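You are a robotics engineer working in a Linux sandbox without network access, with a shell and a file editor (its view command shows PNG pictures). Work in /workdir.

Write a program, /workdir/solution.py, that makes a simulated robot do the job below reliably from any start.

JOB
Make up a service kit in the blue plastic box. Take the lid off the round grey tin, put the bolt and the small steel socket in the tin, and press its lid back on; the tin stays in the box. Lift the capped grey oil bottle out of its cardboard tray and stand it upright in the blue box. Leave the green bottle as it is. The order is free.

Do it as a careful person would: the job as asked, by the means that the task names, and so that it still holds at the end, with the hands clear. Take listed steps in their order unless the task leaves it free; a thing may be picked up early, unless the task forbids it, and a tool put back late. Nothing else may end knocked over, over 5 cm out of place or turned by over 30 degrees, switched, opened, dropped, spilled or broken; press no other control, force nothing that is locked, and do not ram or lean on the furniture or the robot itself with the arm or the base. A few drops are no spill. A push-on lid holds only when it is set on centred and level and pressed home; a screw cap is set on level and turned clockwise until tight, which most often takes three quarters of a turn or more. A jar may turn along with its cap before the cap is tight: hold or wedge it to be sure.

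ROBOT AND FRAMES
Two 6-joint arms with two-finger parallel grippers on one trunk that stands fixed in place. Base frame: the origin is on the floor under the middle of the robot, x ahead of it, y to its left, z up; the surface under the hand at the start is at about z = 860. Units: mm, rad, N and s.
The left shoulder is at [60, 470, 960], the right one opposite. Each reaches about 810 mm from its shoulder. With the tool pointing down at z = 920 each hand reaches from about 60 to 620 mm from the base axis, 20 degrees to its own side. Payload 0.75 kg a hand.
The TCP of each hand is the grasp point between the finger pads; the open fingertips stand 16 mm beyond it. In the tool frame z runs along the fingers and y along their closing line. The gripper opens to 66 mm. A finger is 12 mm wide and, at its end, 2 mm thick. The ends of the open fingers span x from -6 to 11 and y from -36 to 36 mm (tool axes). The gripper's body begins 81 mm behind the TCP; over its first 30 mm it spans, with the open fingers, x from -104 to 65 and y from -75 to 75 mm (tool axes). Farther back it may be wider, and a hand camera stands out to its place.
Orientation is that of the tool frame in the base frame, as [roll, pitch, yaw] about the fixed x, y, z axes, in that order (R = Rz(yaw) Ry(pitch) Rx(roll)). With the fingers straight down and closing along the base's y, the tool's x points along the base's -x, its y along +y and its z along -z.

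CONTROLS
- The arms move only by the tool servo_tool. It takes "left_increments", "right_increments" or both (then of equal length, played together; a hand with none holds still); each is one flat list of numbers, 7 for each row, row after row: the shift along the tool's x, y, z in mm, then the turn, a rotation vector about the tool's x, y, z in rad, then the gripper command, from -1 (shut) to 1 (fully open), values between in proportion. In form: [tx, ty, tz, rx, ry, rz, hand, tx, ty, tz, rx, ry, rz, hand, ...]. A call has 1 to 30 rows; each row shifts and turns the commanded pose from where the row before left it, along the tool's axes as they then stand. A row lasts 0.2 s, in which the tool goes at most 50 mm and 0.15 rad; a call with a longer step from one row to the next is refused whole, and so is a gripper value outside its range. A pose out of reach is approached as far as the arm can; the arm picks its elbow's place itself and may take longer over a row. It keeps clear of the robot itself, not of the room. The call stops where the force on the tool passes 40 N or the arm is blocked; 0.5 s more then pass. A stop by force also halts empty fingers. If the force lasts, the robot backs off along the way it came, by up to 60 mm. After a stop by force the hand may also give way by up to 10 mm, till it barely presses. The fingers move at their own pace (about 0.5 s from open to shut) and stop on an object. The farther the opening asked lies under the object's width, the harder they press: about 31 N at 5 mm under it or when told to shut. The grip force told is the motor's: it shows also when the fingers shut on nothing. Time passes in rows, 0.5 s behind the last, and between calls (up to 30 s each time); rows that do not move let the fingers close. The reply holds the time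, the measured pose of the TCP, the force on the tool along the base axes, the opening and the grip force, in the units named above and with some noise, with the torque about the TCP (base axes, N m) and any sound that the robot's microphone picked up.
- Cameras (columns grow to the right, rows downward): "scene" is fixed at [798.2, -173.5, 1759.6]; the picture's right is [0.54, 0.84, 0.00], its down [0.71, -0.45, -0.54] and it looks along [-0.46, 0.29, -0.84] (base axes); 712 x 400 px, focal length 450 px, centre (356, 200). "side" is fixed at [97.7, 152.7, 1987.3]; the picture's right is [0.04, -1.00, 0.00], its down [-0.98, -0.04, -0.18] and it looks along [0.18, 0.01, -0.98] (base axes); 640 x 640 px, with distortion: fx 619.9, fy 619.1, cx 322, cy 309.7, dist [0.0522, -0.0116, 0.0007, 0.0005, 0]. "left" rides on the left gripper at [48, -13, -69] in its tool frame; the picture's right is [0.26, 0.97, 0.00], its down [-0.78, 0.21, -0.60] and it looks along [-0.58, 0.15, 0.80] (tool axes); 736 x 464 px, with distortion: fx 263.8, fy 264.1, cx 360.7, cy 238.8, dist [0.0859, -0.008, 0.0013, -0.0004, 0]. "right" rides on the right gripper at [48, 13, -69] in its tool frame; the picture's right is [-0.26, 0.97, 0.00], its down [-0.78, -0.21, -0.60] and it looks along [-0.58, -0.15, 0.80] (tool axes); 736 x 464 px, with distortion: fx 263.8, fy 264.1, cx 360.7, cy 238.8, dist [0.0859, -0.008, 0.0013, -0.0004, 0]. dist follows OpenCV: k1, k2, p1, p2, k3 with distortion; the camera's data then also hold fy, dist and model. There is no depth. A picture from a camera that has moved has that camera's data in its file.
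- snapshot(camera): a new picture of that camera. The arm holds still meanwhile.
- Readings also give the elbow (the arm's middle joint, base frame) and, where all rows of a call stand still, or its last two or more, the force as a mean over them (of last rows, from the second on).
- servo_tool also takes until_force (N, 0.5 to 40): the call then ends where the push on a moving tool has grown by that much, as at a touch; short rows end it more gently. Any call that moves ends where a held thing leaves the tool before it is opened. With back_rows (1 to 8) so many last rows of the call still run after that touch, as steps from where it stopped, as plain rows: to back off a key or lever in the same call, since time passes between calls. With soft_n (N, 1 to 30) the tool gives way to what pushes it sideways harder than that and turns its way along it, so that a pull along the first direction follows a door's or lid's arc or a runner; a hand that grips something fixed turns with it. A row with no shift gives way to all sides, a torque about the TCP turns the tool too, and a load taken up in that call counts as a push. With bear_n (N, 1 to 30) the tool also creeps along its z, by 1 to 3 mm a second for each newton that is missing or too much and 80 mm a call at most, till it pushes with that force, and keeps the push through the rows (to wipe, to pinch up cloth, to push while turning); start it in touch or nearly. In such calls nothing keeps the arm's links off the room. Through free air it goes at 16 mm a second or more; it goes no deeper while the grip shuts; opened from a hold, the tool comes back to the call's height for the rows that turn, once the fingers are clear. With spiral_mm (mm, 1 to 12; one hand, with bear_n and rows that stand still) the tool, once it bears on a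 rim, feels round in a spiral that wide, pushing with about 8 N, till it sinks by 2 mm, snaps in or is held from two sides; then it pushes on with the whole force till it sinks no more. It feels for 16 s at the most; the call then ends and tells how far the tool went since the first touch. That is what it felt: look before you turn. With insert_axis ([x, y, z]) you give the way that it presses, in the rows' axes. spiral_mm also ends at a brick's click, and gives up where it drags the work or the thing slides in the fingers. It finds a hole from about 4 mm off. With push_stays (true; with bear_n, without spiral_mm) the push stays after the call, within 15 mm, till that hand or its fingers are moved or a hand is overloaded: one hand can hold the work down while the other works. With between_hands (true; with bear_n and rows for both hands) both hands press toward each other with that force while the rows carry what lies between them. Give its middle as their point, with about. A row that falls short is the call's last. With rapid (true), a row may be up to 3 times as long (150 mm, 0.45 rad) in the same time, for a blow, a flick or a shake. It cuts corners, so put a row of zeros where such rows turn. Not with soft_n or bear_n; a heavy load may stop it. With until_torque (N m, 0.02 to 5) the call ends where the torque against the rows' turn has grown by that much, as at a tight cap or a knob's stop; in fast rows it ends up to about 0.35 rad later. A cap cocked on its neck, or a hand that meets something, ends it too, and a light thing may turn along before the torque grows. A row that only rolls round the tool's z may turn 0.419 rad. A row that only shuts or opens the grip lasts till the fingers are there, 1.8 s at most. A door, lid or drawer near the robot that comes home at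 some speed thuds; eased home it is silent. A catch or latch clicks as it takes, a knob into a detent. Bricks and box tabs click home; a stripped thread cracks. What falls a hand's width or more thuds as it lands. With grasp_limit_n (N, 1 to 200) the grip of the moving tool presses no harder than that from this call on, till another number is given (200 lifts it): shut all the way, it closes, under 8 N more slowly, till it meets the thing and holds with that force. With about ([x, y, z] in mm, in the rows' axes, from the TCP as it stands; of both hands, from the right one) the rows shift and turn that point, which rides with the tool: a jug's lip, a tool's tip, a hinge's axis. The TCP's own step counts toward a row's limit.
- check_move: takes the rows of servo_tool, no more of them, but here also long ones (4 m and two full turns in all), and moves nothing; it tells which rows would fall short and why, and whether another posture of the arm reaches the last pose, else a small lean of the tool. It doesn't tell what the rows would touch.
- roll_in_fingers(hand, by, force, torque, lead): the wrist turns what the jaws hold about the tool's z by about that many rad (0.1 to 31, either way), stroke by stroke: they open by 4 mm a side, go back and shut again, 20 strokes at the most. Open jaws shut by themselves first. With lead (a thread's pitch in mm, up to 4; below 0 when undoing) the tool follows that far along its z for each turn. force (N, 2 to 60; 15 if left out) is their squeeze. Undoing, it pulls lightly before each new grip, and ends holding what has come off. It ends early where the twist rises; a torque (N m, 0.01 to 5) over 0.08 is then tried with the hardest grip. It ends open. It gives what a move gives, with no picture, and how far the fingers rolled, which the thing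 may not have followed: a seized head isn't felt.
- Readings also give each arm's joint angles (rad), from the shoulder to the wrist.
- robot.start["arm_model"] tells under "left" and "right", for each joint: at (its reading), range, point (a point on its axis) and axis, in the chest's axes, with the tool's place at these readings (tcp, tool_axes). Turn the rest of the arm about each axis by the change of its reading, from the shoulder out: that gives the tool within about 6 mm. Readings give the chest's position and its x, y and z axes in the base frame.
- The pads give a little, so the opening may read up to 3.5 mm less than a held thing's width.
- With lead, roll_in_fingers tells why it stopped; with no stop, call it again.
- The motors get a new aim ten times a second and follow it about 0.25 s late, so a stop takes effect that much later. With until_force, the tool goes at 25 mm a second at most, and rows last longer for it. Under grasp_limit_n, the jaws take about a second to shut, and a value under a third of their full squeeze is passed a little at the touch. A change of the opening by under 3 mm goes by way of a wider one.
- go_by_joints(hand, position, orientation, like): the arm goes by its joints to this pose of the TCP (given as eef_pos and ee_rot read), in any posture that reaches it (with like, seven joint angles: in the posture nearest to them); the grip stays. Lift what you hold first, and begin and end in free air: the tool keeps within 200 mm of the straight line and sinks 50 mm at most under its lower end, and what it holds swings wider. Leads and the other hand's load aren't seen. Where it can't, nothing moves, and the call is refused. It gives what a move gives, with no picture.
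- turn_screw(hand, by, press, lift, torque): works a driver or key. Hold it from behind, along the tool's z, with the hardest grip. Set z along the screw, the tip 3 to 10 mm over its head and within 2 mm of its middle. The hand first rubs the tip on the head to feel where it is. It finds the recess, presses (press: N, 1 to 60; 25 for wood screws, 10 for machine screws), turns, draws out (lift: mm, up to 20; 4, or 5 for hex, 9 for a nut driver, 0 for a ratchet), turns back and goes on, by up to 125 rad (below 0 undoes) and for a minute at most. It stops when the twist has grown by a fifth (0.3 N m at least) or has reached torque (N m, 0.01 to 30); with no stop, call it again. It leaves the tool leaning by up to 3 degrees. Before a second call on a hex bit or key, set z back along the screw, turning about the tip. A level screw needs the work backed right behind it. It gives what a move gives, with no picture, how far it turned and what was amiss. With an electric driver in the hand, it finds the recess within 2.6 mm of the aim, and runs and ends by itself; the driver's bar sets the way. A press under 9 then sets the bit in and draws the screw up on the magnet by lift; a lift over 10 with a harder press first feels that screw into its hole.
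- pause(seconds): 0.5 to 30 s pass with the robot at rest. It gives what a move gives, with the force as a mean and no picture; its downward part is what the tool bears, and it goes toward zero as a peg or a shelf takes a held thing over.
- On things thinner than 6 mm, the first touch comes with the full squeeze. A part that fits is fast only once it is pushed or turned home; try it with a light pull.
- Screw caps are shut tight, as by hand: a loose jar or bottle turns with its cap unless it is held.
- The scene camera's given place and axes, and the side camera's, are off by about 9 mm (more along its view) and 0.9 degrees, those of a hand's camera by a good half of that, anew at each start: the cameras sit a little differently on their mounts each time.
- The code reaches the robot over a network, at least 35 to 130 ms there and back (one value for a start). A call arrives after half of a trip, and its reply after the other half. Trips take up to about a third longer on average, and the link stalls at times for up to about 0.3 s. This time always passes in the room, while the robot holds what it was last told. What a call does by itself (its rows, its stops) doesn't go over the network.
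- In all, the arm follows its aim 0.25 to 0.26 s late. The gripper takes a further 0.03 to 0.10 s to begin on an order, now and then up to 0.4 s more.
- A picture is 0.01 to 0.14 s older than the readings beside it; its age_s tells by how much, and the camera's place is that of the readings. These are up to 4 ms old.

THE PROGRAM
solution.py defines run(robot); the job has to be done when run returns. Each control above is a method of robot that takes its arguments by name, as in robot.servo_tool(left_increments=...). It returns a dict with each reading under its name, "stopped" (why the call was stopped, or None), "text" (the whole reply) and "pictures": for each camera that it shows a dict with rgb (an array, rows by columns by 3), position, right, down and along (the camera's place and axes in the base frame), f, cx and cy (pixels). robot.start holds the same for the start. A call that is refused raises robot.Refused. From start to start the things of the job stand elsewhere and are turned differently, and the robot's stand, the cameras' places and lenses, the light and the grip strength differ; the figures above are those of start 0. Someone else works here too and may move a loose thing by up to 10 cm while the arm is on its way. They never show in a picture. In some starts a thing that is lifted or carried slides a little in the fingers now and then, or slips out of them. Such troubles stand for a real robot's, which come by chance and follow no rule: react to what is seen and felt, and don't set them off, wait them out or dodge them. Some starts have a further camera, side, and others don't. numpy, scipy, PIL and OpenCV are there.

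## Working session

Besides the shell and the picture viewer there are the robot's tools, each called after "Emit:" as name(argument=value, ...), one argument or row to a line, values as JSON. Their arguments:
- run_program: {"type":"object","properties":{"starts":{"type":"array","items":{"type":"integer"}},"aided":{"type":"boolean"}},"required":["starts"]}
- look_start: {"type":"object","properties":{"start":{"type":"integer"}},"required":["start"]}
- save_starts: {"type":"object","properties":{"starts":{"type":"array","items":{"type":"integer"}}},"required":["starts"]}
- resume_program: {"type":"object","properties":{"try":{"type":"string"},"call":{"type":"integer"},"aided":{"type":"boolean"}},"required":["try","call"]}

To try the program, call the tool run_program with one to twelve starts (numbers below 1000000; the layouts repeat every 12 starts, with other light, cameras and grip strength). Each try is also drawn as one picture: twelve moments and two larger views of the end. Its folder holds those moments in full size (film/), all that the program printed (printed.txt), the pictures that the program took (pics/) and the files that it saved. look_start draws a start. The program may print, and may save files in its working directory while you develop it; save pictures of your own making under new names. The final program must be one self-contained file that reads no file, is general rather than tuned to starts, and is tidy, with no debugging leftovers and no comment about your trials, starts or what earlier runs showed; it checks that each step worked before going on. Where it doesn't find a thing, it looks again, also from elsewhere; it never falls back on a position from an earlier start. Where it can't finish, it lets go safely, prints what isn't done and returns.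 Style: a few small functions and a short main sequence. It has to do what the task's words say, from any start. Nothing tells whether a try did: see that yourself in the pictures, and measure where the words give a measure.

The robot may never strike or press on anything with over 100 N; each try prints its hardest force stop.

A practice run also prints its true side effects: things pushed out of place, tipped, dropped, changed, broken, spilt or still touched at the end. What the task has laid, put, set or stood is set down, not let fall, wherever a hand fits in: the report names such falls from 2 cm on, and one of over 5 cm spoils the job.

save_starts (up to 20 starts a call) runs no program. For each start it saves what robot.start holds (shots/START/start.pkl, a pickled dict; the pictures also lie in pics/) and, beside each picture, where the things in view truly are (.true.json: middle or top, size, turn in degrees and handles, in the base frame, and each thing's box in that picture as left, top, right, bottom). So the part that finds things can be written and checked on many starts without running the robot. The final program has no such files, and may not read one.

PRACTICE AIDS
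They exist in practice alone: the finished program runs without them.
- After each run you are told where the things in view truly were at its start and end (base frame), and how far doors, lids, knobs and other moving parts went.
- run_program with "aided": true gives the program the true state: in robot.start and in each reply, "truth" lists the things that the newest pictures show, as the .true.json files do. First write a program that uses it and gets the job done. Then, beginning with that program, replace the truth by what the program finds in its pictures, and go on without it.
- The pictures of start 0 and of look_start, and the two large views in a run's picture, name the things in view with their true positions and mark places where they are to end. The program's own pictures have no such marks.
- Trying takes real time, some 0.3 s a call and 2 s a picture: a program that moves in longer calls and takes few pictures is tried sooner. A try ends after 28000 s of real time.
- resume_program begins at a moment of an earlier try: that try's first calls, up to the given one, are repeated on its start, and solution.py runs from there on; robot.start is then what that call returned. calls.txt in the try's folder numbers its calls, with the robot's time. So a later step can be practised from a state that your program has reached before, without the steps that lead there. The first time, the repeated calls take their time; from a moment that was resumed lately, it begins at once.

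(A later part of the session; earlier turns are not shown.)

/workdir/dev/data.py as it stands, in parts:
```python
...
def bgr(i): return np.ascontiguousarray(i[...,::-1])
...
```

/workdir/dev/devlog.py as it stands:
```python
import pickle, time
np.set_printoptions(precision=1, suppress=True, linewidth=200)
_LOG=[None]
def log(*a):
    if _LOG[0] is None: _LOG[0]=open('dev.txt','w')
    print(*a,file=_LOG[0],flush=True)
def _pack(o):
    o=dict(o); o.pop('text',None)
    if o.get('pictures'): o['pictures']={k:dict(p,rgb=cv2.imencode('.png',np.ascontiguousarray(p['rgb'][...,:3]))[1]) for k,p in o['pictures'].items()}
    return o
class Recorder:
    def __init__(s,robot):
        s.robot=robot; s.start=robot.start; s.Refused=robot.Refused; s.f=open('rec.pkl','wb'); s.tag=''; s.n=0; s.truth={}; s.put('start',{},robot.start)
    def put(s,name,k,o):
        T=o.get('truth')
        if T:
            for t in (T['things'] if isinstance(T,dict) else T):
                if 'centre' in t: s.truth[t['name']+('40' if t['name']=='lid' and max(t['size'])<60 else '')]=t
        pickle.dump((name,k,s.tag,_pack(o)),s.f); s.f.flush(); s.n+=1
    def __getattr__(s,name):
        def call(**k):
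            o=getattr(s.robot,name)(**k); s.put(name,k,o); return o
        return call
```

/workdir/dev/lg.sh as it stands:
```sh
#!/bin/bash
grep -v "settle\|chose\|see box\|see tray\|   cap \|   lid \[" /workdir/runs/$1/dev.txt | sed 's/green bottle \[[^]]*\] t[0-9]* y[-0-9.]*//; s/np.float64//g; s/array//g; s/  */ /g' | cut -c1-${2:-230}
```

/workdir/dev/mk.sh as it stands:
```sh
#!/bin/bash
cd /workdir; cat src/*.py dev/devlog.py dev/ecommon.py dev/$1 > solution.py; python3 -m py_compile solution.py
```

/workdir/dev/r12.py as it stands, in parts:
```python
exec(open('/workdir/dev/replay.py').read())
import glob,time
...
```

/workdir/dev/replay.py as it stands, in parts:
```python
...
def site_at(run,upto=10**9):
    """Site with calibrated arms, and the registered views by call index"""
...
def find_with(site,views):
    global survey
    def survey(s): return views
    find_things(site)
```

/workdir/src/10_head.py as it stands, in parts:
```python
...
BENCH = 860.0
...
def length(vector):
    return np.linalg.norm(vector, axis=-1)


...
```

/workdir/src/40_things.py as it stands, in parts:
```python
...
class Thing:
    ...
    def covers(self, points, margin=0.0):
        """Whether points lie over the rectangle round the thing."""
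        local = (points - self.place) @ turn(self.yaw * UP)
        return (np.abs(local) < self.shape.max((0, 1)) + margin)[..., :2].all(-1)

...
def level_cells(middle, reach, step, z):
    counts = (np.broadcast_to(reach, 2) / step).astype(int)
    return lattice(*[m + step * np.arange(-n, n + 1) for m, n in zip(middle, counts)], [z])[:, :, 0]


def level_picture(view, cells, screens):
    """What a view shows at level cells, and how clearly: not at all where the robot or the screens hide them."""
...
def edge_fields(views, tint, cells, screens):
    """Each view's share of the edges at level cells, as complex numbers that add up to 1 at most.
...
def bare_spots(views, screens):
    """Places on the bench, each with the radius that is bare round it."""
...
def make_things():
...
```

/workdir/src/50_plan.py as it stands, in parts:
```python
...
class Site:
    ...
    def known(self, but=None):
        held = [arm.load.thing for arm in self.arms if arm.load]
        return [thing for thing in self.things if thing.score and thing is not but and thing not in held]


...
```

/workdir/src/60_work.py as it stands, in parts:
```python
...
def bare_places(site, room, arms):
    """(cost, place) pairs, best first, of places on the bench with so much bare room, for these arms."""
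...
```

Emit:
run_program(
  starts=[4001,4002,4003,4004,4005,4006,4007,4008,4009,4010,4011,4012],
  aided=false,
)

```text
start 4001: the program ran to its end; ended at 696 s after 266 calls; force stops 0; side effects: none; picture: runs/030_start4001/film.png
truly, at the start (base frame, mm): bolt tin middle [446.0, -178.0, 899.0], turned -88.0 degrees; bolt middle [237.0, 56.0, 869.0], turned -38.0 degrees; socket middle [406.0, 128.0, 874.0], turned 146.0 degrees; slideway oil bottle middle [400.0, 240.0, 974.0], turned -42.0 degrees; box top [444.0, -118.0, 864.0], turned -88.0 degrees; coolant bottle middle [392.0, 549.0, 974.0], turned -113.0 degrees; lid middle [400.0, 240.0, 1078.0], turned -42.0 degrees; lid middle [446.0, -178.0, 942.0], turned -88.0 degrees; parts box middle [444.0, -118.0, 897.0], turned -88.0 degrees; spare cardboard tray middle [430.0, 390.0, 886.0], turned 0.0 degrees; inspection card middle [595.0, -140.0, 860.0], turned -86.0 degrees; tarnished aluminium block middle [330.0, -450.0, 870.0], turned -90.0 degrees; sanding block middle [640.0, 0.0, 875.0], turned -5.0 degrees
truly, at the end (base frame, mm): bolt tin middle [452.0, -177.0, 899.0], turned -89.0 degrees; slideway oil bottle middle [440.0, -62.0, 975.0], turned -62.0 degrees; box top [444.0, -118.0, 864.0], turned -88.0 degrees; coolant bottle middle [392.0, 549.0, 974.0], turned -113.0 degrees; lid middle [392.0, 549.0, 1078.0], turned -113.0 degrees; tarnished aluminium block middle [330.0, -450.0, 870.0], turned -90.0 degrees; spare cardboard tray middle [430.0, 390.0, 886.0], turned 0.0 degrees; aluminium block middle [450.0, -450.0, 870.0], turned -90.0 degrees; lid middle [452.0, -177.0, 942.0], turned -88.0 degrees; lid middle [440.0, -62.0, 1079.0], turned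 -62.0 degrees; aluminium block middle [597.0, 385.0, 908.0], turned -90.0 degrees; aluminium block middle [597.0, 486.0, 908.0], turned -90.0 degrees
truly, parts that move: degreaser bottle trigger turns from 0 (shut) to 20 (open) degrees: -0 at the start, -0 to -0 on the way, -0 at the end; bench scale tare button slides from 0 (shut) to 2 (open) mm: -0 at the start, -0 to -0 on the way, -0 at the end
The kit is made up.

start 4002: the program ran to its end; ended at 514 s after 182 calls; force stops 0; side effects: none; picture: runs/030_start4002/film.png
truly, at the start (base frame, mm): bolt tin middle [445.0, -151.0, 899.0], turned -87.0 degrees; bolt middle [263.0, -27.0, 869.0], turned -120.0 degrees; socket middle [284.0, 44.0, 874.0], turned -17.0 degrees; slideway oil bottle middle [456.0, 252.0, 974.0], turned -20.0 degrees; box top [442.0, -91.0, 864.0], turned -87.0 degrees; coolant bottle middle [466.0, 479.0, 974.0], turned -106.0 degrees; lid middle [445.0, -151.0, 942.0], turned -87.0 degrees; lid middle [456.0, 252.0, 1078.0], turned -20.0 degrees; parts box middle [442.0, -91.0, 897.0], turned -87.0 degrees; inspection card middle [595.0, -190.0, 860.0], turned -86.0 degrees; spare cardboard tray middle [430.0, 340.0, 886.0], turned 0.0 degrees; tarnished aluminium block middle [330.0, -500.0, 870.0], turned -90.0 degrees; sanding block middle [640.0, -50.0, 875.0], turned -5.0 degrees; aluminium block middle [450.0, -500.0, 870.0], turned -90.0 degrees
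truly, at the end (base frame, mm): bolt tin middle [446.0, -146.0, 899.0], turned -86.0 degrees; slideway oil bottle middle [435.0, -30.0, 975.0], turned -43.0 degrees; box top [442.0, -91.0, 864.0], turned -87.0 degrees; coolant bottle middle [466.0, 479.0, 974.0], turned -106.0 degrees; lid middle [466.0, 479.0, 1078.0], turned -106.0 degrees; tarnished aluminium block middle [330.0, -500.0, 870.0], turned -90.0 degrees; spare cardboard tray middle [430.0, 340.0, 886.0], turned 0.0 degrees; aluminium block middle [450.0, -500.0, 870.0], turned -90.0 degrees; lid middle [446.0, -146.0, 942.0], turned -87.0 degrees; aluminium block middle [597.0, 436.0, 908.0], turned -90.0 degrees
truly, parts that move: degreaser bottle trigger turns from 0 (shut) to 20 (open) degrees: -0 at the start, -0 to -0 on the way, -0 at the end; bench scale tare button slides from 0 (shut) to 2 (open) mm: -0 at the start, -0 to -0 on the way, -0 at the end
The kit is made up.

start 4003: the program ran to its end; ended at 699 s after 254 calls; force stops 3, the hardest at 40 N; side effects: oil bottle/cap is still touched; picture: runs/030_start4003/film.png
truly, at the start (base frame, mm): bolt tin middle [459.0, -44.0, 899.0], turned 101.0 degrees; bolt middle [279.0, 56.0, 869.0], turned 101.0 degrees; socket middle [275.0, 145.0, 874.0], turned -90.0 degrees; slideway oil bottle middle [463.0, 242.0, 974.0], turned -44.0 degrees; box top [470.0, -103.0, 864.0], turned 101.0 degrees; coolant bottle middle [505.0, 410.0, 974.0], turned 163.0 degrees; lid middle [463.0, 242.0, 1078.0], turned -44.0 degrees; lid middle [459.0, -44.0, 942.0], turned 101.0 degrees; lid middle [505.0, 410.0, 1078.0], turned 163.0 degrees; parts box middle [470.0, -103.0, 897.0], turned 101.0 degrees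; spare cardboard tray middle [480.0, 390.0, 886.0], turned 0.0 degrees; aluminium block middle [647.0, 385.0, 908.0], turned -90.0 degrees
truly, at the end (base frame, mm): bolt tin middle [457.0, -43.0, 899.0], turned 101.0 degrees; slideway oil bottle middle [480.0, -152.0, 1028.0], turned -68.0 degrees; box top [470.0, -103.0, 864.0], turned 101.0 degrees; coolant bottle middle [505.0, 410.0, 974.0], turned 163.0 degrees; lid middle [484.0, -154.0, 1132.0], turned -68.0 degrees; lid middle [457.0, -43.0, 942.0], turned 102.0 degrees; parts box middle [470.0, -103.0, 897.0], turned 101.0 degrees; tarnished aluminium block middle [380.0, -450.0, 870.0], turned -90.0 degrees; inspection card middle [645.0, -140.0, 860.0], turned -86.0 degrees; sanding block middle [690.0, 0.0, 875.0], turned -5.0 degrees; aluminium block middle [500.0, -450.0, 870.0], turned -90.0 degrees; rubber stamp middle [790.0, -110.0, 899.0], turned -90.0 degrees; ink pad middle [800.0, -230.0, 868.0], turned -90.0 degrees
truly, parts that move: degreaser bottle trigger turns from 0 (shut) to 20 (open) degrees: -0 at the start, -0 to -0 on the way, -0 at the end; bench scale tare button slides from 0 (shut) to 2 (open) mm: -0 at the start, -0 to -0 on the way, -0 at the end
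Trouble: the socket is not where it should be.
Trouble: the left arm stopped in row 2 (left hand): the force on the tool passed its limit at 40 N (the readings are from after the stop); the commanded pose is now the measured one.
Trouble: row 1 steps farther than a row can; nothing moved.
Trouble: row 1 steps farther than a row can; nothing moved.
Trouble: row 1 steps farther than a row can; nothing moved.
Trouble: row 1 steps farther than a row can; nothing moved.
Trouble: row 1 steps farther than a row can; nothing moved.
Not done: the oil bottle standing in the box.

start 4004: the program ran to its end; ended at 691 s after 241 calls; force stops 0; side effects: none; picture: runs/030_start4004/film.png
truly, at the start (base frame, mm): bolt tin middle [450.0, -130.0, 899.0], turned -90.0 degrees; bolt middle [300.0, -129.0, 869.0], turned 101.0 degrees; socket middle [265.0, 152.0, 874.0], turned -155.0 degrees; slideway oil bottle middle [401.0, 284.0, 974.0], turned 122.0 degrees; box top [450.0, -70.0, 864.0], turned -90.0 degrees; coolant bottle middle [436.0, 449.0, 974.0], turned -96.0 degrees; lid middle [401.0, 284.0, 1078.0], turned 122.0 degrees; lid middle [450.0, -130.0, 942.0], turned -90.0 degrees; parts box middle [450.0, -70.0, 897.0], turned -90.0 degrees; spare cardboard tray middle [430.0, 340.0, 886.0], turned 0.0 degrees; lid middle [436.0, 449.0, 1078.0], turned -96.0 degrees; inspection card middle [595.0, -190.0, 860.0], turned -86.0 degrees; tarnished aluminium block middle [330.0, -500.0, 870.0], turned -90.0 degrees; aluminium block middle [450.0, -500.0, 870.0], turned -90.0 degrees; sanding block middle [640.0, -50.0, 875.0], turned -5.0 degrees
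truly, at the end (base frame, mm): bolt tin middle [448.0, -128.0, 899.0], turned -90.0 degrees; slideway oil bottle middle [455.0, -10.0, 975.0], turned 101.0 degrees; box top [450.0, -70.0, 864.0], turned -90.0 degrees; coolant bottle middle [436.0, 449.0, 974.0], turned -96.0 degrees; lid middle [436.0, 449.0, 1078.0], turned -96.0 degrees; tarnished aluminium block middle [330.0, -500.0, 870.0], turned -90.0 degrees; spare cardboard tray middle [430.0, 340.0, 886.0], turned 0.0 degrees; aluminium block middle [450.0, -500.0, 870.0], turned -90.0 degrees; lid middle [448.0, -128.0, 942.0], turned -89.0 degrees
truly, parts that move: degreaser bottle trigger turns from 0 (shut) to 20 (open) degrees: -0 at the start, -0 to -0 on the way, -0 at the end; bench scale tare button slides from 0 (shut) to 2 (open) mm: -0 at the start, -0 to -0 on the way, -0 at the end
Trouble: the oil bottle slipped out of the fingers.
The kit is made up.

start 4005: the program ran to its end; ended at 522 s after 188 calls; force stops 0; side effects: none; picture: runs/030_start4005/film.png
truly, at the start (base frame, mm): bolt tin middle [450.0, -130.0, 899.0], turned -90.0 degrees; bolt middle [241.0, -3.0, 869.0], turned -121.0 degrees; socket middle [280.0, -68.0, 874.0], turned 166.0 degrees; slideway oil bottle middle [444.0, 250.0, 974.0], turned -143.0 degrees; box top [450.0, -70.0, 864.0], turned -90.0 degrees; coolant bottle middle [421.0, 365.0, 974.0], turned 178.0 degrees; lid middle [444.0, 250.0, 1078.0], turned -143.0 degrees; lid middle [450.0, -130.0, 942.0], turned -90.0 degrees; lid middle [421.0, 365.0, 1078.0], turned 178.0 degrees; parts box middle [450.0, -70.0, 897.0], turned -90.0 degrees; spare cardboard tray middle [430.0, 340.0, 886.0], turned 0.0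 degrees; inspection card middle [595.0, -190.0, 860.0], turned -86.0 degrees; tarnished aluminium block middle [330.0, -500.0, 870.0], turned -90.0 degrees; aluminium block middle [450.0, -500.0, 870.0], turned -90.0 degrees
truly, at the end (base frame, mm): bolt tin middle [453.0, -128.0, 899.0], turned -90.0 degrees; slideway oil bottle middle [457.0, -5.0, 975.0], turned 180.0 degrees; box top [450.0, -70.0, 864.0], turned -90.0 degrees; coolant bottle middle [421.0, 365.0, 974.0], turned 178.0 degrees; lid middle [421.0, 365.0, 1078.0], turned 178.0 degrees; tarnished aluminium block middle [330.0, -500.0, 870.0], turned -90.0 degrees; spare cardboard tray middle [430.0, 340.0, 886.0], turned 0.0 degrees; aluminium block middle [450.0, -500.0, 870.0], turned -90.0 degrees; lid middle [453.0, -128.0, 942.0], turned -89.0 degrees; aluminium block middle [597.0, 435.0, 908.0], turned -90.0 degrees; aluminium block middle [597.0, 335.0, 908.0], turned -90.0 degrees; aluminium block middle [597.0, 435.0, 889.0], turned -90.0 degrees
truly, parts that move: degreaser bottle trigger turns from 0 (shut) to 20 (open) degrees: -0 at the start, -0 to -0 on the way, -0 at the end; bench scale tare button slides from 0 (shut) to 2 (open) mm: -0 at the start, -0 to -0 on the way, -0 at the end
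The kit is made up.

start 4006: the program ran to its end; ended at 514 s after 190 calls; force stops 0; side effects: none; picture: runs/030_start4006/film.png
truly, at the start (base frame, mm): bolt tin middle [500.0, -130.0, 899.0], turned -90.0 degrees; bolt middle [323.0, -111.0, 869.0], turned 142.0 degrees; socket middle [356.0, -52.0, 874.0], turned 153.0 degrees; slideway oil bottle middle [500.0, 194.0, 974.0], turned -97.0 degrees; box top [500.0, -70.0, 864.0], turned -90.0 degrees; coolant bottle middle [461.0, 379.0, 974.0], turned 52.0 degrees; lid middle [500.0, 194.0, 1078.0], turned -97.0 degrees; lid middle [500.0, -130.0, 942.0], turned -90.0 degrees; parts box middle [500.0, -70.0, 897.0], turned -90.0 degrees; lid middle [461.0, 379.0, 1078.0], turned 52.0 degrees; tarnished aluminium block middle [380.0, -500.0, 870.0], turned -90.0 degrees; spare cardboard tray middle [480.0, 340.0, 886.0], turned 0.0 degrees; inspection card middle [645.0, -190.0, 860.0], turned -86.0 degrees; aluminium block middle [500.0, -500.0, 870.0], turned -90.0 degrees
truly, at the end (base frame, mm): bolt tin middle [505.0, -131.0, 899.0], turned -90.0 degrees; slideway oil bottle middle [503.0, -4.0, 975.0], turned -112.0 degrees; box top [500.0, -70.0, 864.0], turned -90.0 degrees; coolant bottle middle [461.0, 379.0, 974.0], turned 52.0 degrees; lid middle [461.0, 379.0, 1078.0], turned 52.0 degrees; tarnished aluminium block middle [380.0, -500.0, 870.0], turned -90.0 degrees; spare cardboard tray middle [480.0, 340.0, 886.0], turned 0.0 degrees; aluminium block middle [500.0, -500.0, 870.0], turned -90.0 degrees
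truly, parts that move: degreaser bottle trigger turns from 0 (shut) to 20 (open) degrees: -0 at the start, -0 to -0 on the way, -0 at the end; bench scale tare button slides from 0 (shut) to 2 (open) mm: -0 at the start, -0 to -0 on the way, -0 at the end
The kit is made up.

start 4007: the program ran to its end; ended at 491 s after 188 calls; force stops 0; side effects: none; picture: runs/030_start4007/film.png
truly, at the start (base frame, mm): bolt tin middle [450.0, -130.0, 899.0], turned -90.0 degrees; bolt middle [307.0, -130.0, 869.0], turned 104.0 degrees; socket middle [275.0, 25.0, 874.0], turned -179.0 degrees; slideway oil bottle middle [477.0, 179.0, 974.0], turned 101.0 degrees; box top [450.0, -70.0, 864.0], turned -90.0 degrees; coolant bottle middle [457.0, 364.0, 974.0], turned 169.0 degrees; lid middle [477.0, 179.0, 1078.0], turned 101.0 degrees; lid middle [450.0, -130.0, 942.0], turned -90.0 degrees; parts box middle [450.0, -70.0, 897.0], turned -90.0 degrees; lid middle [457.0, 364.0, 1078.0], turned 169.0 degrees; spare cardboard tray middle [430.0, 340.0, 886.0], turned 0.0 degrees; inspection card middle [595.0, -190.0, 860.0], turned -86.0 degrees
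truly, at the end (base frame, mm): bolt tin middle [454.0, -126.0, 899.0], turned -90.0 degrees; slideway oil bottle middle [451.0, -6.0, 975.0], turned 86.0 degrees; box top [450.0, -70.0, 864.0], turned -90.0 degrees; coolant bottle middle [457.0, 364.0, 974.0], turned 169.0 degrees; lid middle [457.0, 364.0, 1078.0], turned 169.0 degrees; tarnished aluminium block middle [330.0, -500.0, 870.0], turned -90.0 degrees; spare cardboard tray middle [430.0, 340.0, 886.0], turned 0.0 degrees; aluminium block middle [450.0, -500.0, 870.0], turned -90.0 degrees; lid middle [454.0, -126.0, 942.0], turned -90.0 degrees
truly, parts that move: degreaser bottle trigger turns from 0 (shut) to 20 (open) degrees: -0 at the start, -0 to -0 on the way, -0 at the end; bench scale tare button slides from 0 (shut) to 2 (open) mm: -0 at the start, -0 to -0 on the way, -0 at the end
The kit is made up.

start 4008: the program ran to its end; ended at 515 s after 186 calls; force stops 0; side effects: none; picture: runs/030_start4008/film.png
truly, at the start (base frame, mm): bolt tin middle [450.0, -130.0, 899.0], turned -90.0 degrees; bolt middle [275.0, -54.0, 869.0], turned -31.0 degrees; socket middle [259.0, 136.0, 874.0], turned -120.0 degrees; slideway oil bottle middle [443.0, 230.0, 974.0], turned -92.0 degrees; box top [450.0, -70.0, 864.0], turned -90.0 degrees; coolant bottle middle [464.0, 490.0, 974.0], turned -131.0 degrees; lid middle [443.0, 230.0, 1078.0], turned -92.0 degrees; lid middle [450.0, -130.0, 942.0], turned -90.0 degrees; parts box middle [450.0, -70.0, 897.0], turned -90.0 degrees; spare cardboard tray middle [430.0, 340.0, 886.0], turned 0.0 degrees; inspection card middle [595.0, -190.0, 860.0], turned -86.0 degrees; lid middle [464.0, 490.0, 1078.0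], turned -131.0 degrees
truly, at the end (base frame, mm): bolt tin middle [456.0, -131.0, 899.0], turned -91.0 degrees; slideway oil bottle middle [453.0, -14.0, 975.0], turned -110.0 degrees; box top [450.0, -70.0, 864.0], turned -90.0 degrees; coolant bottle middle [464.0, 490.0, 974.0], turned -131.0 degrees; lid middle [464.0, 490.0, 1078.0], turned -131.0 degrees; tarnished aluminium block middle [330.0, -500.0, 870.0], turned -90.0 degrees; spare cardboard tray middle [430.0, 340.0, 886.0], turned 0.0 degrees; aluminium block middle [450.0, -500.0, 870.0], turned -90.0 degrees; lid middle [456.0, -131.0, 942.0], turned -91.0 degrees; aluminium block middle [597.0, 435.0, 908.0], turned -90.0 degrees
truly, parts that move: degreaser bottle trigger turns from 0 (shut) to 20 (open) degrees: -0 at the start, -0 to -0 on the way, -0 at the end; bench scale tare button slides from 0 (shut) to 2 (open) mm: -0 at the start, -0 to -0 on the way, -0 at the end
The kit is made up.

start 4009: the program ran to its end; ended at 828 s after 273 calls; force stops 0; side effects: none; picture: runs/030_start4009/film.png
truly, at the start (base frame, mm): bolt tin middle [450.0, -130.0, 899.0], turned -90.0 degrees; bolt middle [238.0, 106.0, 869.0], turned -40.0 degrees; socket middle [284.0, 189.0, 874.0], turned 162.0 degrees; slideway oil bottle middle [469.0, 192.0, 974.0], turned 109.0 degrees; box top [450.0, -70.0, 864.0], turned -90.0 degrees; coolant bottle middle [473.0, 486.0, 974.0], turned -110.0 degrees; lid middle [469.0, 192.0, 1078.0], turned 109.0 degrees; lid middle [450.0, -130.0, 942.0], turned -90.0 degrees; parts box middle [450.0, -70.0, 897.0], turned -90.0 degrees; spare cardboard tray middle [430.0, 340.0, 886.0], turned 0.0 degrees; inspection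 card middle [595.0, -190.0, 860.0], turned -86.0 degrees; lid middle [473.0, 486.0, 1078.0], turned -110.0 degrees; sanding block middle [640.0, -50.0, 875.0], turned -5.0 degrees
truly, at the end (base frame, mm): bolt tin middle [450.0, -128.0, 899.0], turned -91.0 degrees; slideway oil bottle middle [443.0, -12.0, 975.0], turned 92.0 degrees; box top [450.0, -70.0, 864.0], turned -90.0 degrees; coolant bottle middle [473.0, 486.0, 974.0], turned -110.0 degrees; lid middle [473.0, 486.0, 1078.0], turned -110.0 degrees; tarnished aluminium block middle [330.0, -500.0, 870.0], turned -90.0 degrees; spare cardboard tray middle [430.0, 340.0, 886.0], turned 0.0 degrees; aluminium block middle [450.0, -500.0, 870.0], turned -90.0 degrees; lid middle [450.0, -128.0, 942.0], turned -90.0 degrees
truly, parts that move: degreaser bottle trigger turns from 0 (shut) to 20 (open) degrees: -0 at the start, -0 to -0 on the way, -0 at the end; bench scale tare button slides from 0 (shut) to 2 (open) mm: -0 at the start, -0 to -0 on the way, -0 at the end
Trouble: the socket is not where it should be.
The kit is made up.

start 4010: the program ran to its end; ended at 653 s after 241 calls; force stops 0; side effects: none; picture: runs/030_start4010/film.png
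truly, at the start (base frame, mm): bolt tin middle [450.0, -180.0, 899.0], turned -90.0 degrees; bolt middle [240.0, -39.0, 869.0], turned 136.0 degrees; socket middle [272.0, 84.0, 874.0], turned -7.0 degrees; slideway oil bottle middle [482.0, 224.0, 974.0], turned -68.0 degrees; box top [450.0, -120.0, 864.0], turned -90.0 degrees; coolant bottle middle [473.0, 383.0, 974.0], turned -41.0 degrees; lid middle [450.0, -180.0, 942.0], turned -90.0 degrees; lid middle [482.0, 224.0, 1078.0], turned -68.0 degrees; parts box middle [450.0, -120.0, 897.0], turned -90.0 degrees; spare cardboard tray middle [430.0, 290.0, 886.0], turned 0.0 degrees; lid middle [473.0, 383.0, 1078.0], turned -42.0 degrees; inspection card middle [595.0, -240.0, 860.0], turned -86.0 degrees; aluminium block middle [597.0, 285.0, 908.0], turned -90.0 degrees; tarnished aluminium block middle [330.0, -550.0, 870.0], turned -90.0 degrees; sanding block middle [640.0, -100.0, 875.0], turned -5.0 degrees; aluminium block middle [597.0, 284.0, 889.0], turned -90.0 degrees
truly, at the end (base frame, mm): bolt tin middle [451.0, -179.0, 899.0], turned -90.0 degrees; slideway oil bottle middle [452.0, -57.0, 975.0], turned -90.0 degrees; box top [450.0, -120.0, 864.0], turned -90.0 degrees; coolant bottle middle [473.0, 383.0, 974.0], turned -42.0 degrees; lid middle [473.0, 383.0, 1078.0], turned -42.0 degrees; tarnished aluminium block middle [330.0, -550.0, 870.0], turned -90.0 degrees; spare cardboard tray middle [430.0, 290.0, 886.0], turned 0.0 degrees; aluminium block middle [450.0, -550.0, 870.0], turned -90.0 degrees; lid middle [451.0, -179.0, 942.0], turned -90.0 degrees; lid middle [452.0, -57.0, 1079.0], turned -90.0 degrees; aluminium block middle [597.0, 386.0, 908.0], turned -90.0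 degrees
truly, parts that move: degreaser bottle trigger turns from 0 (shut) to 20 (open) degrees: -0 at the start, -0 to -0 on the way, -0 at the end; bench scale tare button slides from 0 (shut) to 2 (open) mm: -0 at the start, -0 to -0 on the way, -0 at the end
Trouble: the bolt is not where it should be.
The kit is made up.

start 4011: the program ran to its end; ended at 519 s after 191 calls; force stops 0; side effects: none; picture: runs/030_start4011/film.png
truly, at the start (base frame, mm): bolt tin middle [450.0, -180.0, 899.0], turned -90.0 degrees; bolt middle [254.0, 43.0, 869.0], turned 81.0 degrees; socket middle [249.0, 155.0, 874.0], turned 84.0 degrees; slideway oil bottle middle [434.0, 207.0, 974.0], turned 41.0 degrees; box top [450.0, -120.0, 864.0], turned -90.0 degrees; coolant bottle middle [465.0, 408.0, 974.0], turned -51.0 degrees; lid middle [434.0, 207.0, 1078.0], turned 41.0 degrees; lid middle [450.0, -180.0, 942.0], turned -90.0 degrees; parts box middle [450.0, -120.0, 897.0], turned -90.0 degrees; spare cardboard tray middle [430.0, 290.0, 886.0], turned 0.0 degrees; lid middle [465.0, 408.0, 1078.0], turned -51.0 degrees; inspection card middle [595.0, -240.0, 860.0], turned -86.0 degrees; sanding block middle [640.0, -100.0, 875.0], turned -5.0 degrees; aluminium block middle [597.0, 285.0, 908.0], turned -90.0 degrees; aluminium block middle [597.0, 284.0, 889.0], turned -90.0 degrees; tarnished aluminium block middle [330.0, -550.0, 870.0], turned -90.0 degrees
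truly, at the end (base frame, mm): bolt tin middle [450.0, -178.0, 899.0], turned -90.0 degrees; slideway oil bottle middle [454.0, -62.0, 975.0], turned 22.0 degrees; box top [450.0, -120.0, 864.0], turned -90.0 degrees; coolant bottle middle [465.0, 408.0, 974.0], turned -51.0 degrees; lid middle [465.0, 408.0, 1078.0], turned -51.0 degrees; tarnished aluminium block middle [330.0, -550.0, 870.0], turned -90.0 degrees; spare cardboard tray middle [430.0, 290.0, 886.0], turned 0.0 degrees; aluminium block middle [450.0, -550.0, 870.0], turned -90.0 degrees; lid middle [450.0, -178.0, 942.0], turned -89.0 degrees; lid middle [454.0, -62.0, 1079.0], turned 22.0 degrees; aluminium block middle [597.0, 386.0, 908.0], turned -90.0 degrees; aluminium block middle [597.0, 385.0, 889.0], turned -90.0 degrees
truly, parts that move: degreaser bottle trigger turns from 0 (shut) to 20 (open) degrees: -0 at the start, -0 to -0 on the way, -0 at the end; bench scale tare button slides from 0 (shut) to 2 (open) mm: -0 at the start, -0 to -0 on the way, -0 at the end
The kit is made up.

start 4012: the program ran to its end; ended at 526 s after 210 calls; force stops 0; side effects: none; picture: runs/030_start4012/film.png
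truly, at the start (base frame, mm): bolt tin middle [450.0, -130.0, 899.0], turned -90.0 degrees; bolt middle [281.0, 27.0, 869.0], turned -82.0 degrees; socket middle [246.0, 145.0, 874.0], turned 17.0 degrees; slideway oil bottle middle [450.0, 170.0, 974.0], turned -173.0 degrees; box top [450.0, -70.0, 864.0], turned -90.0 degrees; coolant bottle middle [436.0, 299.0, 974.0], turned 89.0 degrees; lid middle [450.0, 170.0, 1078.0], turned -173.0 degrees; lid middle [450.0, -130.0, 942.0], turned -90.0 degrees; lid middle [436.0, 299.0, 1078.0], turned 89.0 degrees; parts box middle [450.0, -70.0, 897.0], turned -90.0 degrees; spare cardboard tray middle [430.0, 340.0, 886.0], turned 0.0 degrees; inspection card middle [595.0, -190.0, 860.0], turned -86.0 degrees
truly, at the end (base frame, mm): bolt tin middle [449.0, -131.0, 899.0], turned -90.0 degrees; slideway oil bottle middle [450.0, -16.0, 975.0], turned 156.0 degrees; box top [450.0, -70.0, 864.0], turned -90.0 degrees; coolant bottle middle [436.0, 299.0, 974.0], turned 89.0 degrees; lid middle [436.0, 299.0, 1078.0], turned 89.0 degrees; tarnished aluminium block middle [330.0, -500.0, 870.0], turned -90.0 degrees; spare cardboard tray middle [430.0, 340.0, 886.0], turned 0.0 degrees; aluminium block middle [450.0, -500.0, 870.0], turned -90.0 degrees; lid middle [449.0, -131.0, 942.0], turned -90.0 degrees
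truly, parts that move: degreaser bottle trigger turns from 0 (shut) to 20 (open) degrees: -0 at the start, -0 to -0 on the way, -0 at the end; bench scale tare button slides from 0 (shut) to 2 (open) mm: -0 at the start, -0 to -0 on the way, -0 at the end
The kit is made up.
```

View /workdir/runs/030_start4003/film.png

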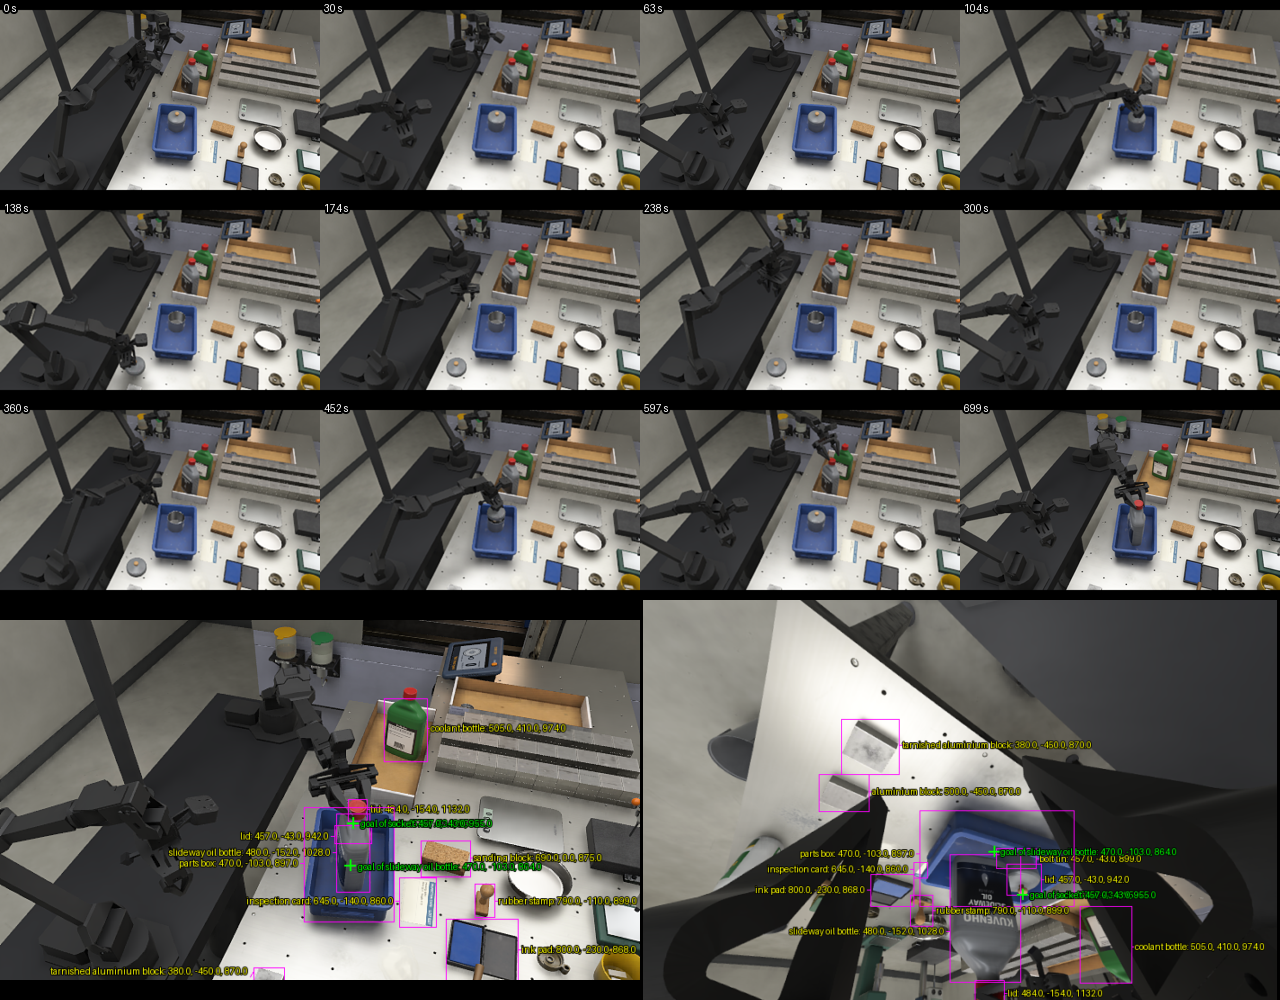

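```bash
cd /workdir; tail -32 runs/030_start4003/calls.txt | cut -c1-260; ls runs/030_start4003/pics/*.png | tail -5; cat dev/resume.py
```

```text
217 584.0 s servo_tool
218 589.6 s servo_tool
219 589.7 s snapshot
220 597.3 s servo_tool
221 603.9 s servo_tool
222 605.1 s servo_tool
223 606.6 s servo_tool
224 606.7 s snapshot
225 608.7 s servo_tool
226 609.9 s servo_tool
227 610.9 s servo_tool
228 612.2 s servo_tool
229 613.8 s servo_tool
230 617.2 s servo_tool
231 622.5 s servo_tool
232 629.1 s servo_tool
233 635.7 s servo_tool
234 642.2 s servo_tool
235 648.8 s servo_tool
236 652.0 s servo_tool
237 653.3 s servo_tool
238 660.1 s servo_tool
239 660.2 s snapshot
240 661.8 s servo_tool
241 663.1 s servo_tool
242 664.3 s servo_tool
243 665.7 s servo_tool
244 666.6 s servo_tool
245 667.6 s servo_tool
246 668.6 s servo_tool
247 673.3 s servo_tool
248 675.8 s servo_tool
runs/030_start4003/pics/253_scene.png
runs/030_start4003/pics/254_side.png
runs/030_start4003/pics/258_left.png
runs/030_start4003/pics/264_left.png
runs/030_start4003/pics/280_left.png
_Rec=Recorder
class Recorder(_Rec):
    def __init__(s,robot):
        st=dict(robot.start); print(sorted(st))
        st['pictures']={c:robot.snapshot(camera=c)['pictures'][c] for c in ('left','right','scene')}
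        fake=type('R',(),{'start':st,'Refused':robot.Refused,'__getattr__':lambda me,n:getattr(robot,n)})()
        _Rec.__init__(s,fake)
_fill=fill_tin
def fill_tin(site,part):
    if part is site.bolt: site.loose.remove(part); return
    _fill(site,part)
_find=find_part
def find_part(site,part):
    if part is not site.bolt: _find(site,part)
```

```bash
cd /workdir && bash dev/mk.sh none.py && for r in runs/01[6-8]*/dev.txt; do echo -n "$r "; grep -B2 -A12 "PICK oil" $r | grep -h "cost\|relay" | tr '\n' ' ' | sed 's/  */ /g' | cut -c1-100; grep -c "force on the tool" $r; done
```

```text
runs/016_start1/dev.txt  cost 1.0514006951549966 
2
runs/016_start19/dev.txt  cost 0.8398080491786505 cost 1.0520528523479722 
0
runs/016_start7/dev.txt  relay? [336. 90. 860.] 5.280893836168261 0.8363893661705042 1.0512851439081068 cost 0.8363893661705
0
runs/017_start24/dev.txt  cost 1.0690140492975848 
0
runs/017_start29/dev.txt  cost 1.313739339095228 
0
runs/017_start30/dev.txt  cost 1.1167896557191914 
0
runs/017_start32/dev.txt  cost 1.0115281307395225 
0
runs/017_start33/dev.txt  cost 1.4275702708831646 
0
runs/017_start35/dev.txt  cost 1.0119773972867645 
0
runs/018_start101/dev.txt  cost 1.265593416582634 
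0
runs/018_start102/dev.txt  cost 1.1297479038819838 
0
runs/018_start103/dev.txt  relay? [336. 114. 860.] 5.099348755713297 0.8748709001596525 1.0357093407477411 cost 0.874870900159
0
runs/018_start104/dev.txt  cost 1.0222254822175287 
0
runs/018_start106/dev.txt  cost 1.1957100498518352 
0
runs/018_start107/dev.txt  cost 1.0249496956290824 
0
runs/018_start109/dev.txt  cost 1.0893610313121056 
0
runs/018_start110/dev.txt  cost 1.361752295395535 
0
runs/018_start111/dev.txt  cost 1.3629207997396482 cost 1.3623950160217682 
0
runs/018_start112/dev.txt  cost 1.3511263339771504 
0
runs/018_start36/dev.txt  cost 1.0601434207978806 
0
runs/018_start48/dev.txt  cost 1.0662678900145153 
0
```

Emit:
run_program(
  starts=[4003],
  aided=true,
)

```text
start 4003: the program ran to its end; ended at 985 s after 378 calls; force stops 4, the hardest at 40 N; side effects: none; picture: runs/031_start4003/film.png
truly, at the start (base frame, mm): bolt tin middle [459.0, -44.0, 899.0], turned 101.0 degrees; bolt middle [279.0, 56.0, 869.0], turned 101.0 degrees; socket middle [275.0, 145.0, 874.0], turned -90.0 degrees; slideway oil bottle middle [463.0, 242.0, 974.0], turned -44.0 degrees; box top [470.0, -103.0, 864.0], turned 101.0 degrees; coolant bottle middle [505.0, 410.0, 974.0], turned 163.0 degrees; lid middle [463.0, 242.0, 1078.0], turned -44.0 degrees; lid middle [459.0, -44.0, 942.0], turned 101.0 degrees; lid middle [505.0, 410.0, 1078.0], turned 163.0 degrees; parts box middle [470.0, -103.0, 897.0], turned 101.0 degrees; spare cardboard tray middle [480.0, 390.0, 886.0], turned 0.0 degrees; aluminium block middle [647.0, 385.0, 908.0], turned -90.0 degrees
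truly, at the end (base frame, mm): bolt tin middle [461.0, -26.0, 899.0], turned 105.0 degrees; slideway oil bottle middle [483.0, -164.0, 975.0], turned -71.0 degrees; box top [470.0, -103.0, 864.0], turned 101.0 degrees; coolant bottle middle [505.0, 410.0, 974.0], turned 163.0 degrees; lid middle [505.0, 410.0, 1078.0], turned 163.0 degrees; tarnished aluminium block middle [380.0, -450.0, 870.0], turned -90.0 degrees; lid middle [483.0, -164.0, 1079.0], turned -71.0 degrees; spare cardboard tray middle [480.0, 390.0, 886.0], turned 0.0 degrees; aluminium block middle [500.0, -450.0, 870.0], turned -90.0 degrees
truly, parts that move: degreaser bottle trigger turns from 0 (shut) to 20 (open) degrees: -0 at the start, -0 to -0 on the way, -0 at the end; bench scale tare button slides from 0 (shut) to 2 (open) mm: -0 at the start, -0 to -0 on the way, -0 at the end
Trouble: the bolt is not where it should be.
Trouble: the left hand did not get to where it was sent.
The kit is made up.
```

```bash
cd /workdir && cp dev/final_v2.py solution.py; r=$(ls -d runs/*_start4003 | tail -1); echo $r; sed 's/green bottle \[[^]]*\] t[0-9]* y[-0-9.]*//; s/np.float64//g; s/  */ /g' $r/dev.txt | sed -n '/seated/,$p' | grep -v "see box\|see tray\| cap \| lid \[" | cut -c1-220 | head -70
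```

```text
runs/031_start4003
 seated [ 5. -0.1 0.2] 0.9375 snap
 TRUTH hand [ 462.9 -80.5 1023.5]
 chose free way for the right hand 0.27
 chose free way for the right hand 0.1
 chose free way for the right hand 0.17
 chose free way for the right hand 0.13
 chose free way for the left hand 0.13
 chose free way for the left hand 0.11
 chose free way for the left hand 0.17
 chose free way for the left hand 0.13
 cost 4.984388047365647
 chose free way for the right hand 0.14
PICK oil bottle left [-28.8 91.7 0. ]
 chose place to look from 1.47
 chose free way for the left hand 0.1
 confirm oil bottle [-0.5 1.5 0. ] 0.0 0.58 err [-0.1 1.2]
 chose free way for the left hand 0.62
 settle [-0.8 -0.4 -2.2] [ 0.1 0.4 -0.2] [ 10.7 -0.4 -3.9 19.6 -7.6 -19. ]
 confirm oil bottle [ 3.6 -2.5 1.9] 0.0 0.38 err [ 3.5 -1.3]
 settle [ 0.4 -0.5 1.1] [-0.2 -0.2 -0.2] [ 8.2 1.7 -6.8 9.9 -7.6 -9.9]
 settle [-1.1 0.7 1.6] [-0. -0.1 -0.3] [ 4.9 1.7 -6.8 -1. -7.6 -2. ]
 settle [-0.7 1.5 0.1] [0.3 0. 0.2] [ 4. -4.6 -3.5 -1. -4.9 -5.9]
 settle [0.4 0.5 1.8] [ 0.2 -0.2 0.3] [ 4. -7.5 -3.5 3. 0.3 -13.7]
 settle [-0.6 -0.7 1. ] [-0.3 -0.1 -0.1] [ 4. -7.5 -5.3 5.6 0.3 -13.7]
 gripped 35.3 [ 0.9 1.1 -0.7]
 lifted 35.3 [ 1.2 0.7 38.2]
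 TRUTH hand [ 474.8 244.2 1119.1] oil bottle [ 468.1 246.8 1014. ] t2 y-44.0
 chose way to set the oil bottle down 3.34
PUT oil bottle [ 487.4 -157.5 864. ] [ 487.5 -157.6 1078. ]
 chose free way for the left hand 4.4
 settle [3.9 7.2 0. ] [-1.1 -1. 1.6] [ 1.3 -32.7 80. 80. -80. -80. ]
 settle [ 3.6 7.1 -0.2] [-1.1 -1. 1.6] [-11.2 -54.9 80. 80. -80. -80. ]
 settle [ 2.1 7.3 -0.8] [-1.1 -1.1 1.4] [-23.3 -80. 80. 80. -80. -80. ]
 settle [ 3.7 1. -31.7] [ 0.1 -0.1 1.6] [-27.8 -80. 80. -80. -80. 80. ]
TROUBLE the left hand did not get to where it was sent
 TRUTH hand None oil bottle [ 476.1 -158.2 1054. ] t1 y-74.0
 chose way to set the oil bottle down 0.05
PUT oil bottle [473.6 243.5 865.9] [ 473.8 243.4 1079.9]
 chose free way for the left hand 3.74
 heard None stopped in row 4 (left hand): the force on the tool passed its limit at 40 N (the readings are from after the stop); the commanded pose is now the measured one 799.9
 chose free way for the left hand 3.98
 heard None stopped in row 3 (left hand): the force on the tool passed its limit at 40 N (the readings are from after the stop); the commanded pose is now the measured one 804.8
 heard None stopped in row 3 (left hand): the force on the tool passed its limit at 40 N (the readings are from after the stop); the commanded pose is now the measured one 805.9
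 heard None stopped in row 3 (left hand): the force on the tool passed its limit at 40 N (the readings are from after the stop); the commanded pose is now the measured one 807.0
 chose free way for the right hand 1.09
 chose free way for the right hand 1.46
 chose free way for the right hand 0.18
 chose free way for the right hand 0.15
 chose free way for the left hand 1.23
 chose free way for the left hand 0.96
 chose free way for the left hand 0.18
 chose free way for the left hand 0.14
 cost 0.834543546478089
PICK oil bottle right [38. 45.8 0. ]
 chose place to look from 1.82
 chose free way for the right hand 0.06
 confirm oil bottle [1. 0.5 0. ] 0.0 0.47 err [0.4 0.2]
 chose free way for the right hand 0.12
 settle [-0.3 -0. 4.1] [ 0.4 -0.2 0. ] [ 4.4 -9.7 16.4 -16.2 -16.2 8. ]
 settle [-1.5 0.3 2.4] [-0.1 -0.2 0.1] [ 4.4 -11.8 11.2 -20. -16.2 8. ]
 confirm oil bottle [1.3 0.6 0.3] 0.0 1.0 err [1.6 0.9]
 settle [-0.1 0.6 -3.4] [-0.3 0.6 0.1] [ 4.5 -3. 3.7 -19.1 -13.8 8. ]
 settle [-0.8 -0.4 -1.5] [-0.1 0.4 0.2] [ 4.5 -3. 3.7 -15.5 -11.1 8. ]
 settle [ 0.1 -0.6 1.5] [-0.2 -0.4 0. ] [ 3.4 -3. 5.5 -15.5 -11.1 4.1]
 settle [-1.1 0.3 1.2] [-0. -0.1 0. ] [ 3.4 -5.7 5.5 -19.7 -10.9 4.1]
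 settle [-1.3 1. 1.2] [0.3 0. 0.1] [ 5.8 -6.2 5.5 -19.7 -10.9 4.1]
 settle [-0. 0.2 1.5] [ 0.3 -0.3 -0.2] [ 7.7 -9.1 6.6 -19.7 -10.9 10.1]
 settle [ 0. -1. 0.1] [ 0.2 0.2 -0.2] [ 7.7 -11.8 10.4 -19.7 -10.9 10.1]
 settle [ 0.9 -1.4 -4.9] [-0.6 0.4 -0.1] [ 5.7 -4.2 10.4 -19.7 -10.9 12.2]
 settle [0.1 0.1 2.1] [ 0.3 -0.2 0.2] [ 3.7 -4.2 13.5 -16.7 -10.9 8.2]
```

```bash
cd /workdir && cat > dev/r13.py <<'P'
exec(open('/workdir/dev/replay.py').read())
def log(*a): pass
tiles=[]
for run in sys.argv[1:]:
    site,V,R=site_at(run)
    I=sorted(V); S=[k for k,i in enumerate(I) if V[i].cam=='scene' and V[I[k-1]].cam=='left' and V[I[k-5]].cam=='right' and V[I[k-4]].cam=='left' and all(V[j].cam=='right' for j in I[k-8:k-4])]
    for k in S:
        vs=[V[i] for i in I[k-8:k+2] if V[i].cam!='side' or i==I[k+1]]
        vs=vs[:9]+[v for v in vs[9:] if v.cam=='side']
        if 'bolt' in vs[0].truth and vs[0].truth['bolt']['centre'][2]<872 and k!=S[-1] : continue
        for v in vs: v.clear[cv2.erode(v.rgb.min(2), np.ones((3, 3))) >= 250] *= 0.03
        site.things=make_things(); site.box, site.tray, site.oil, site.green, site.tin, site.lid, site.bolt, site.socket = site.things; site.loose=[]
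        find_with(site,vs)
        if site.box.covers(site.oil.place): continue
        P,Rm=bare_spots(vs,site.known()); reach=np.max([length(P-a.shoulder) for a in site.arms],0); ok=(reach<700)&~site.box.covers(P)&~site.tray.covers(P)
        j=np.argmax(Rm*ok); print(run,I[k],'best room',Rm[j],P[j],reach[j],len(bare_places(site,58,site.arms)))
        cells = level_cells((380, 0), (260, 480), 2, BENCH); screens=site.known()
        edges = np.abs(sum(edge_fields(vs, None, cells, screens))); labels, _ = ndimage.label(edges > 0.2, np.ones((3, 3)))
        taken = (labels > 0) & (np.bincount(labels.ravel())[labels] > 90)
        im=bgr(level_picture(vs[-1],cells,[])[0]); im[taken]=(0,0,255); seen=np.any([level_picture(v, cells, screens)[1] for v in vs], 0); im[~seen]=(255,0,255)
        holes = (np.vstack([v.nodes for v in vs]) - cells[0, 0])[:, 1::-1] / 2; cv2.polylines(im,[cv2.convexHull(holes.astype(np.int32))],True,(0,255,0))
        cv2.circle(im,tuple(((P[j]-cells[0,0])[1::-1]/2).astype(int).tolist()),int(Rm[j]/2),(255,255,0))
        tiles.append(cv2.resize(im[::-1,::-1],None,fx=1.5,fy=1.5))
if len(tiles)%2: tiles.append(tiles[0]*0)
cv2.imwrite('/tmp/bare.png',np.vstack([np.hstack(tiles[i:i+2]) for i in range(0,len(tiles),2)]))
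P
python3 dev/r13.py 031_start4003 018_start103 016_start7
```

```text
031_start4003 267 best room 56.639209034025185 [342. 108. 860.] 650.9685322655774 0
018_start103 187 best room 64.4980619863884 [336. 114. 860.] 653.5136035309441 13
016_start7 189 best room 64.0 [336.  96. 860.] 637.7620716223254 17
```

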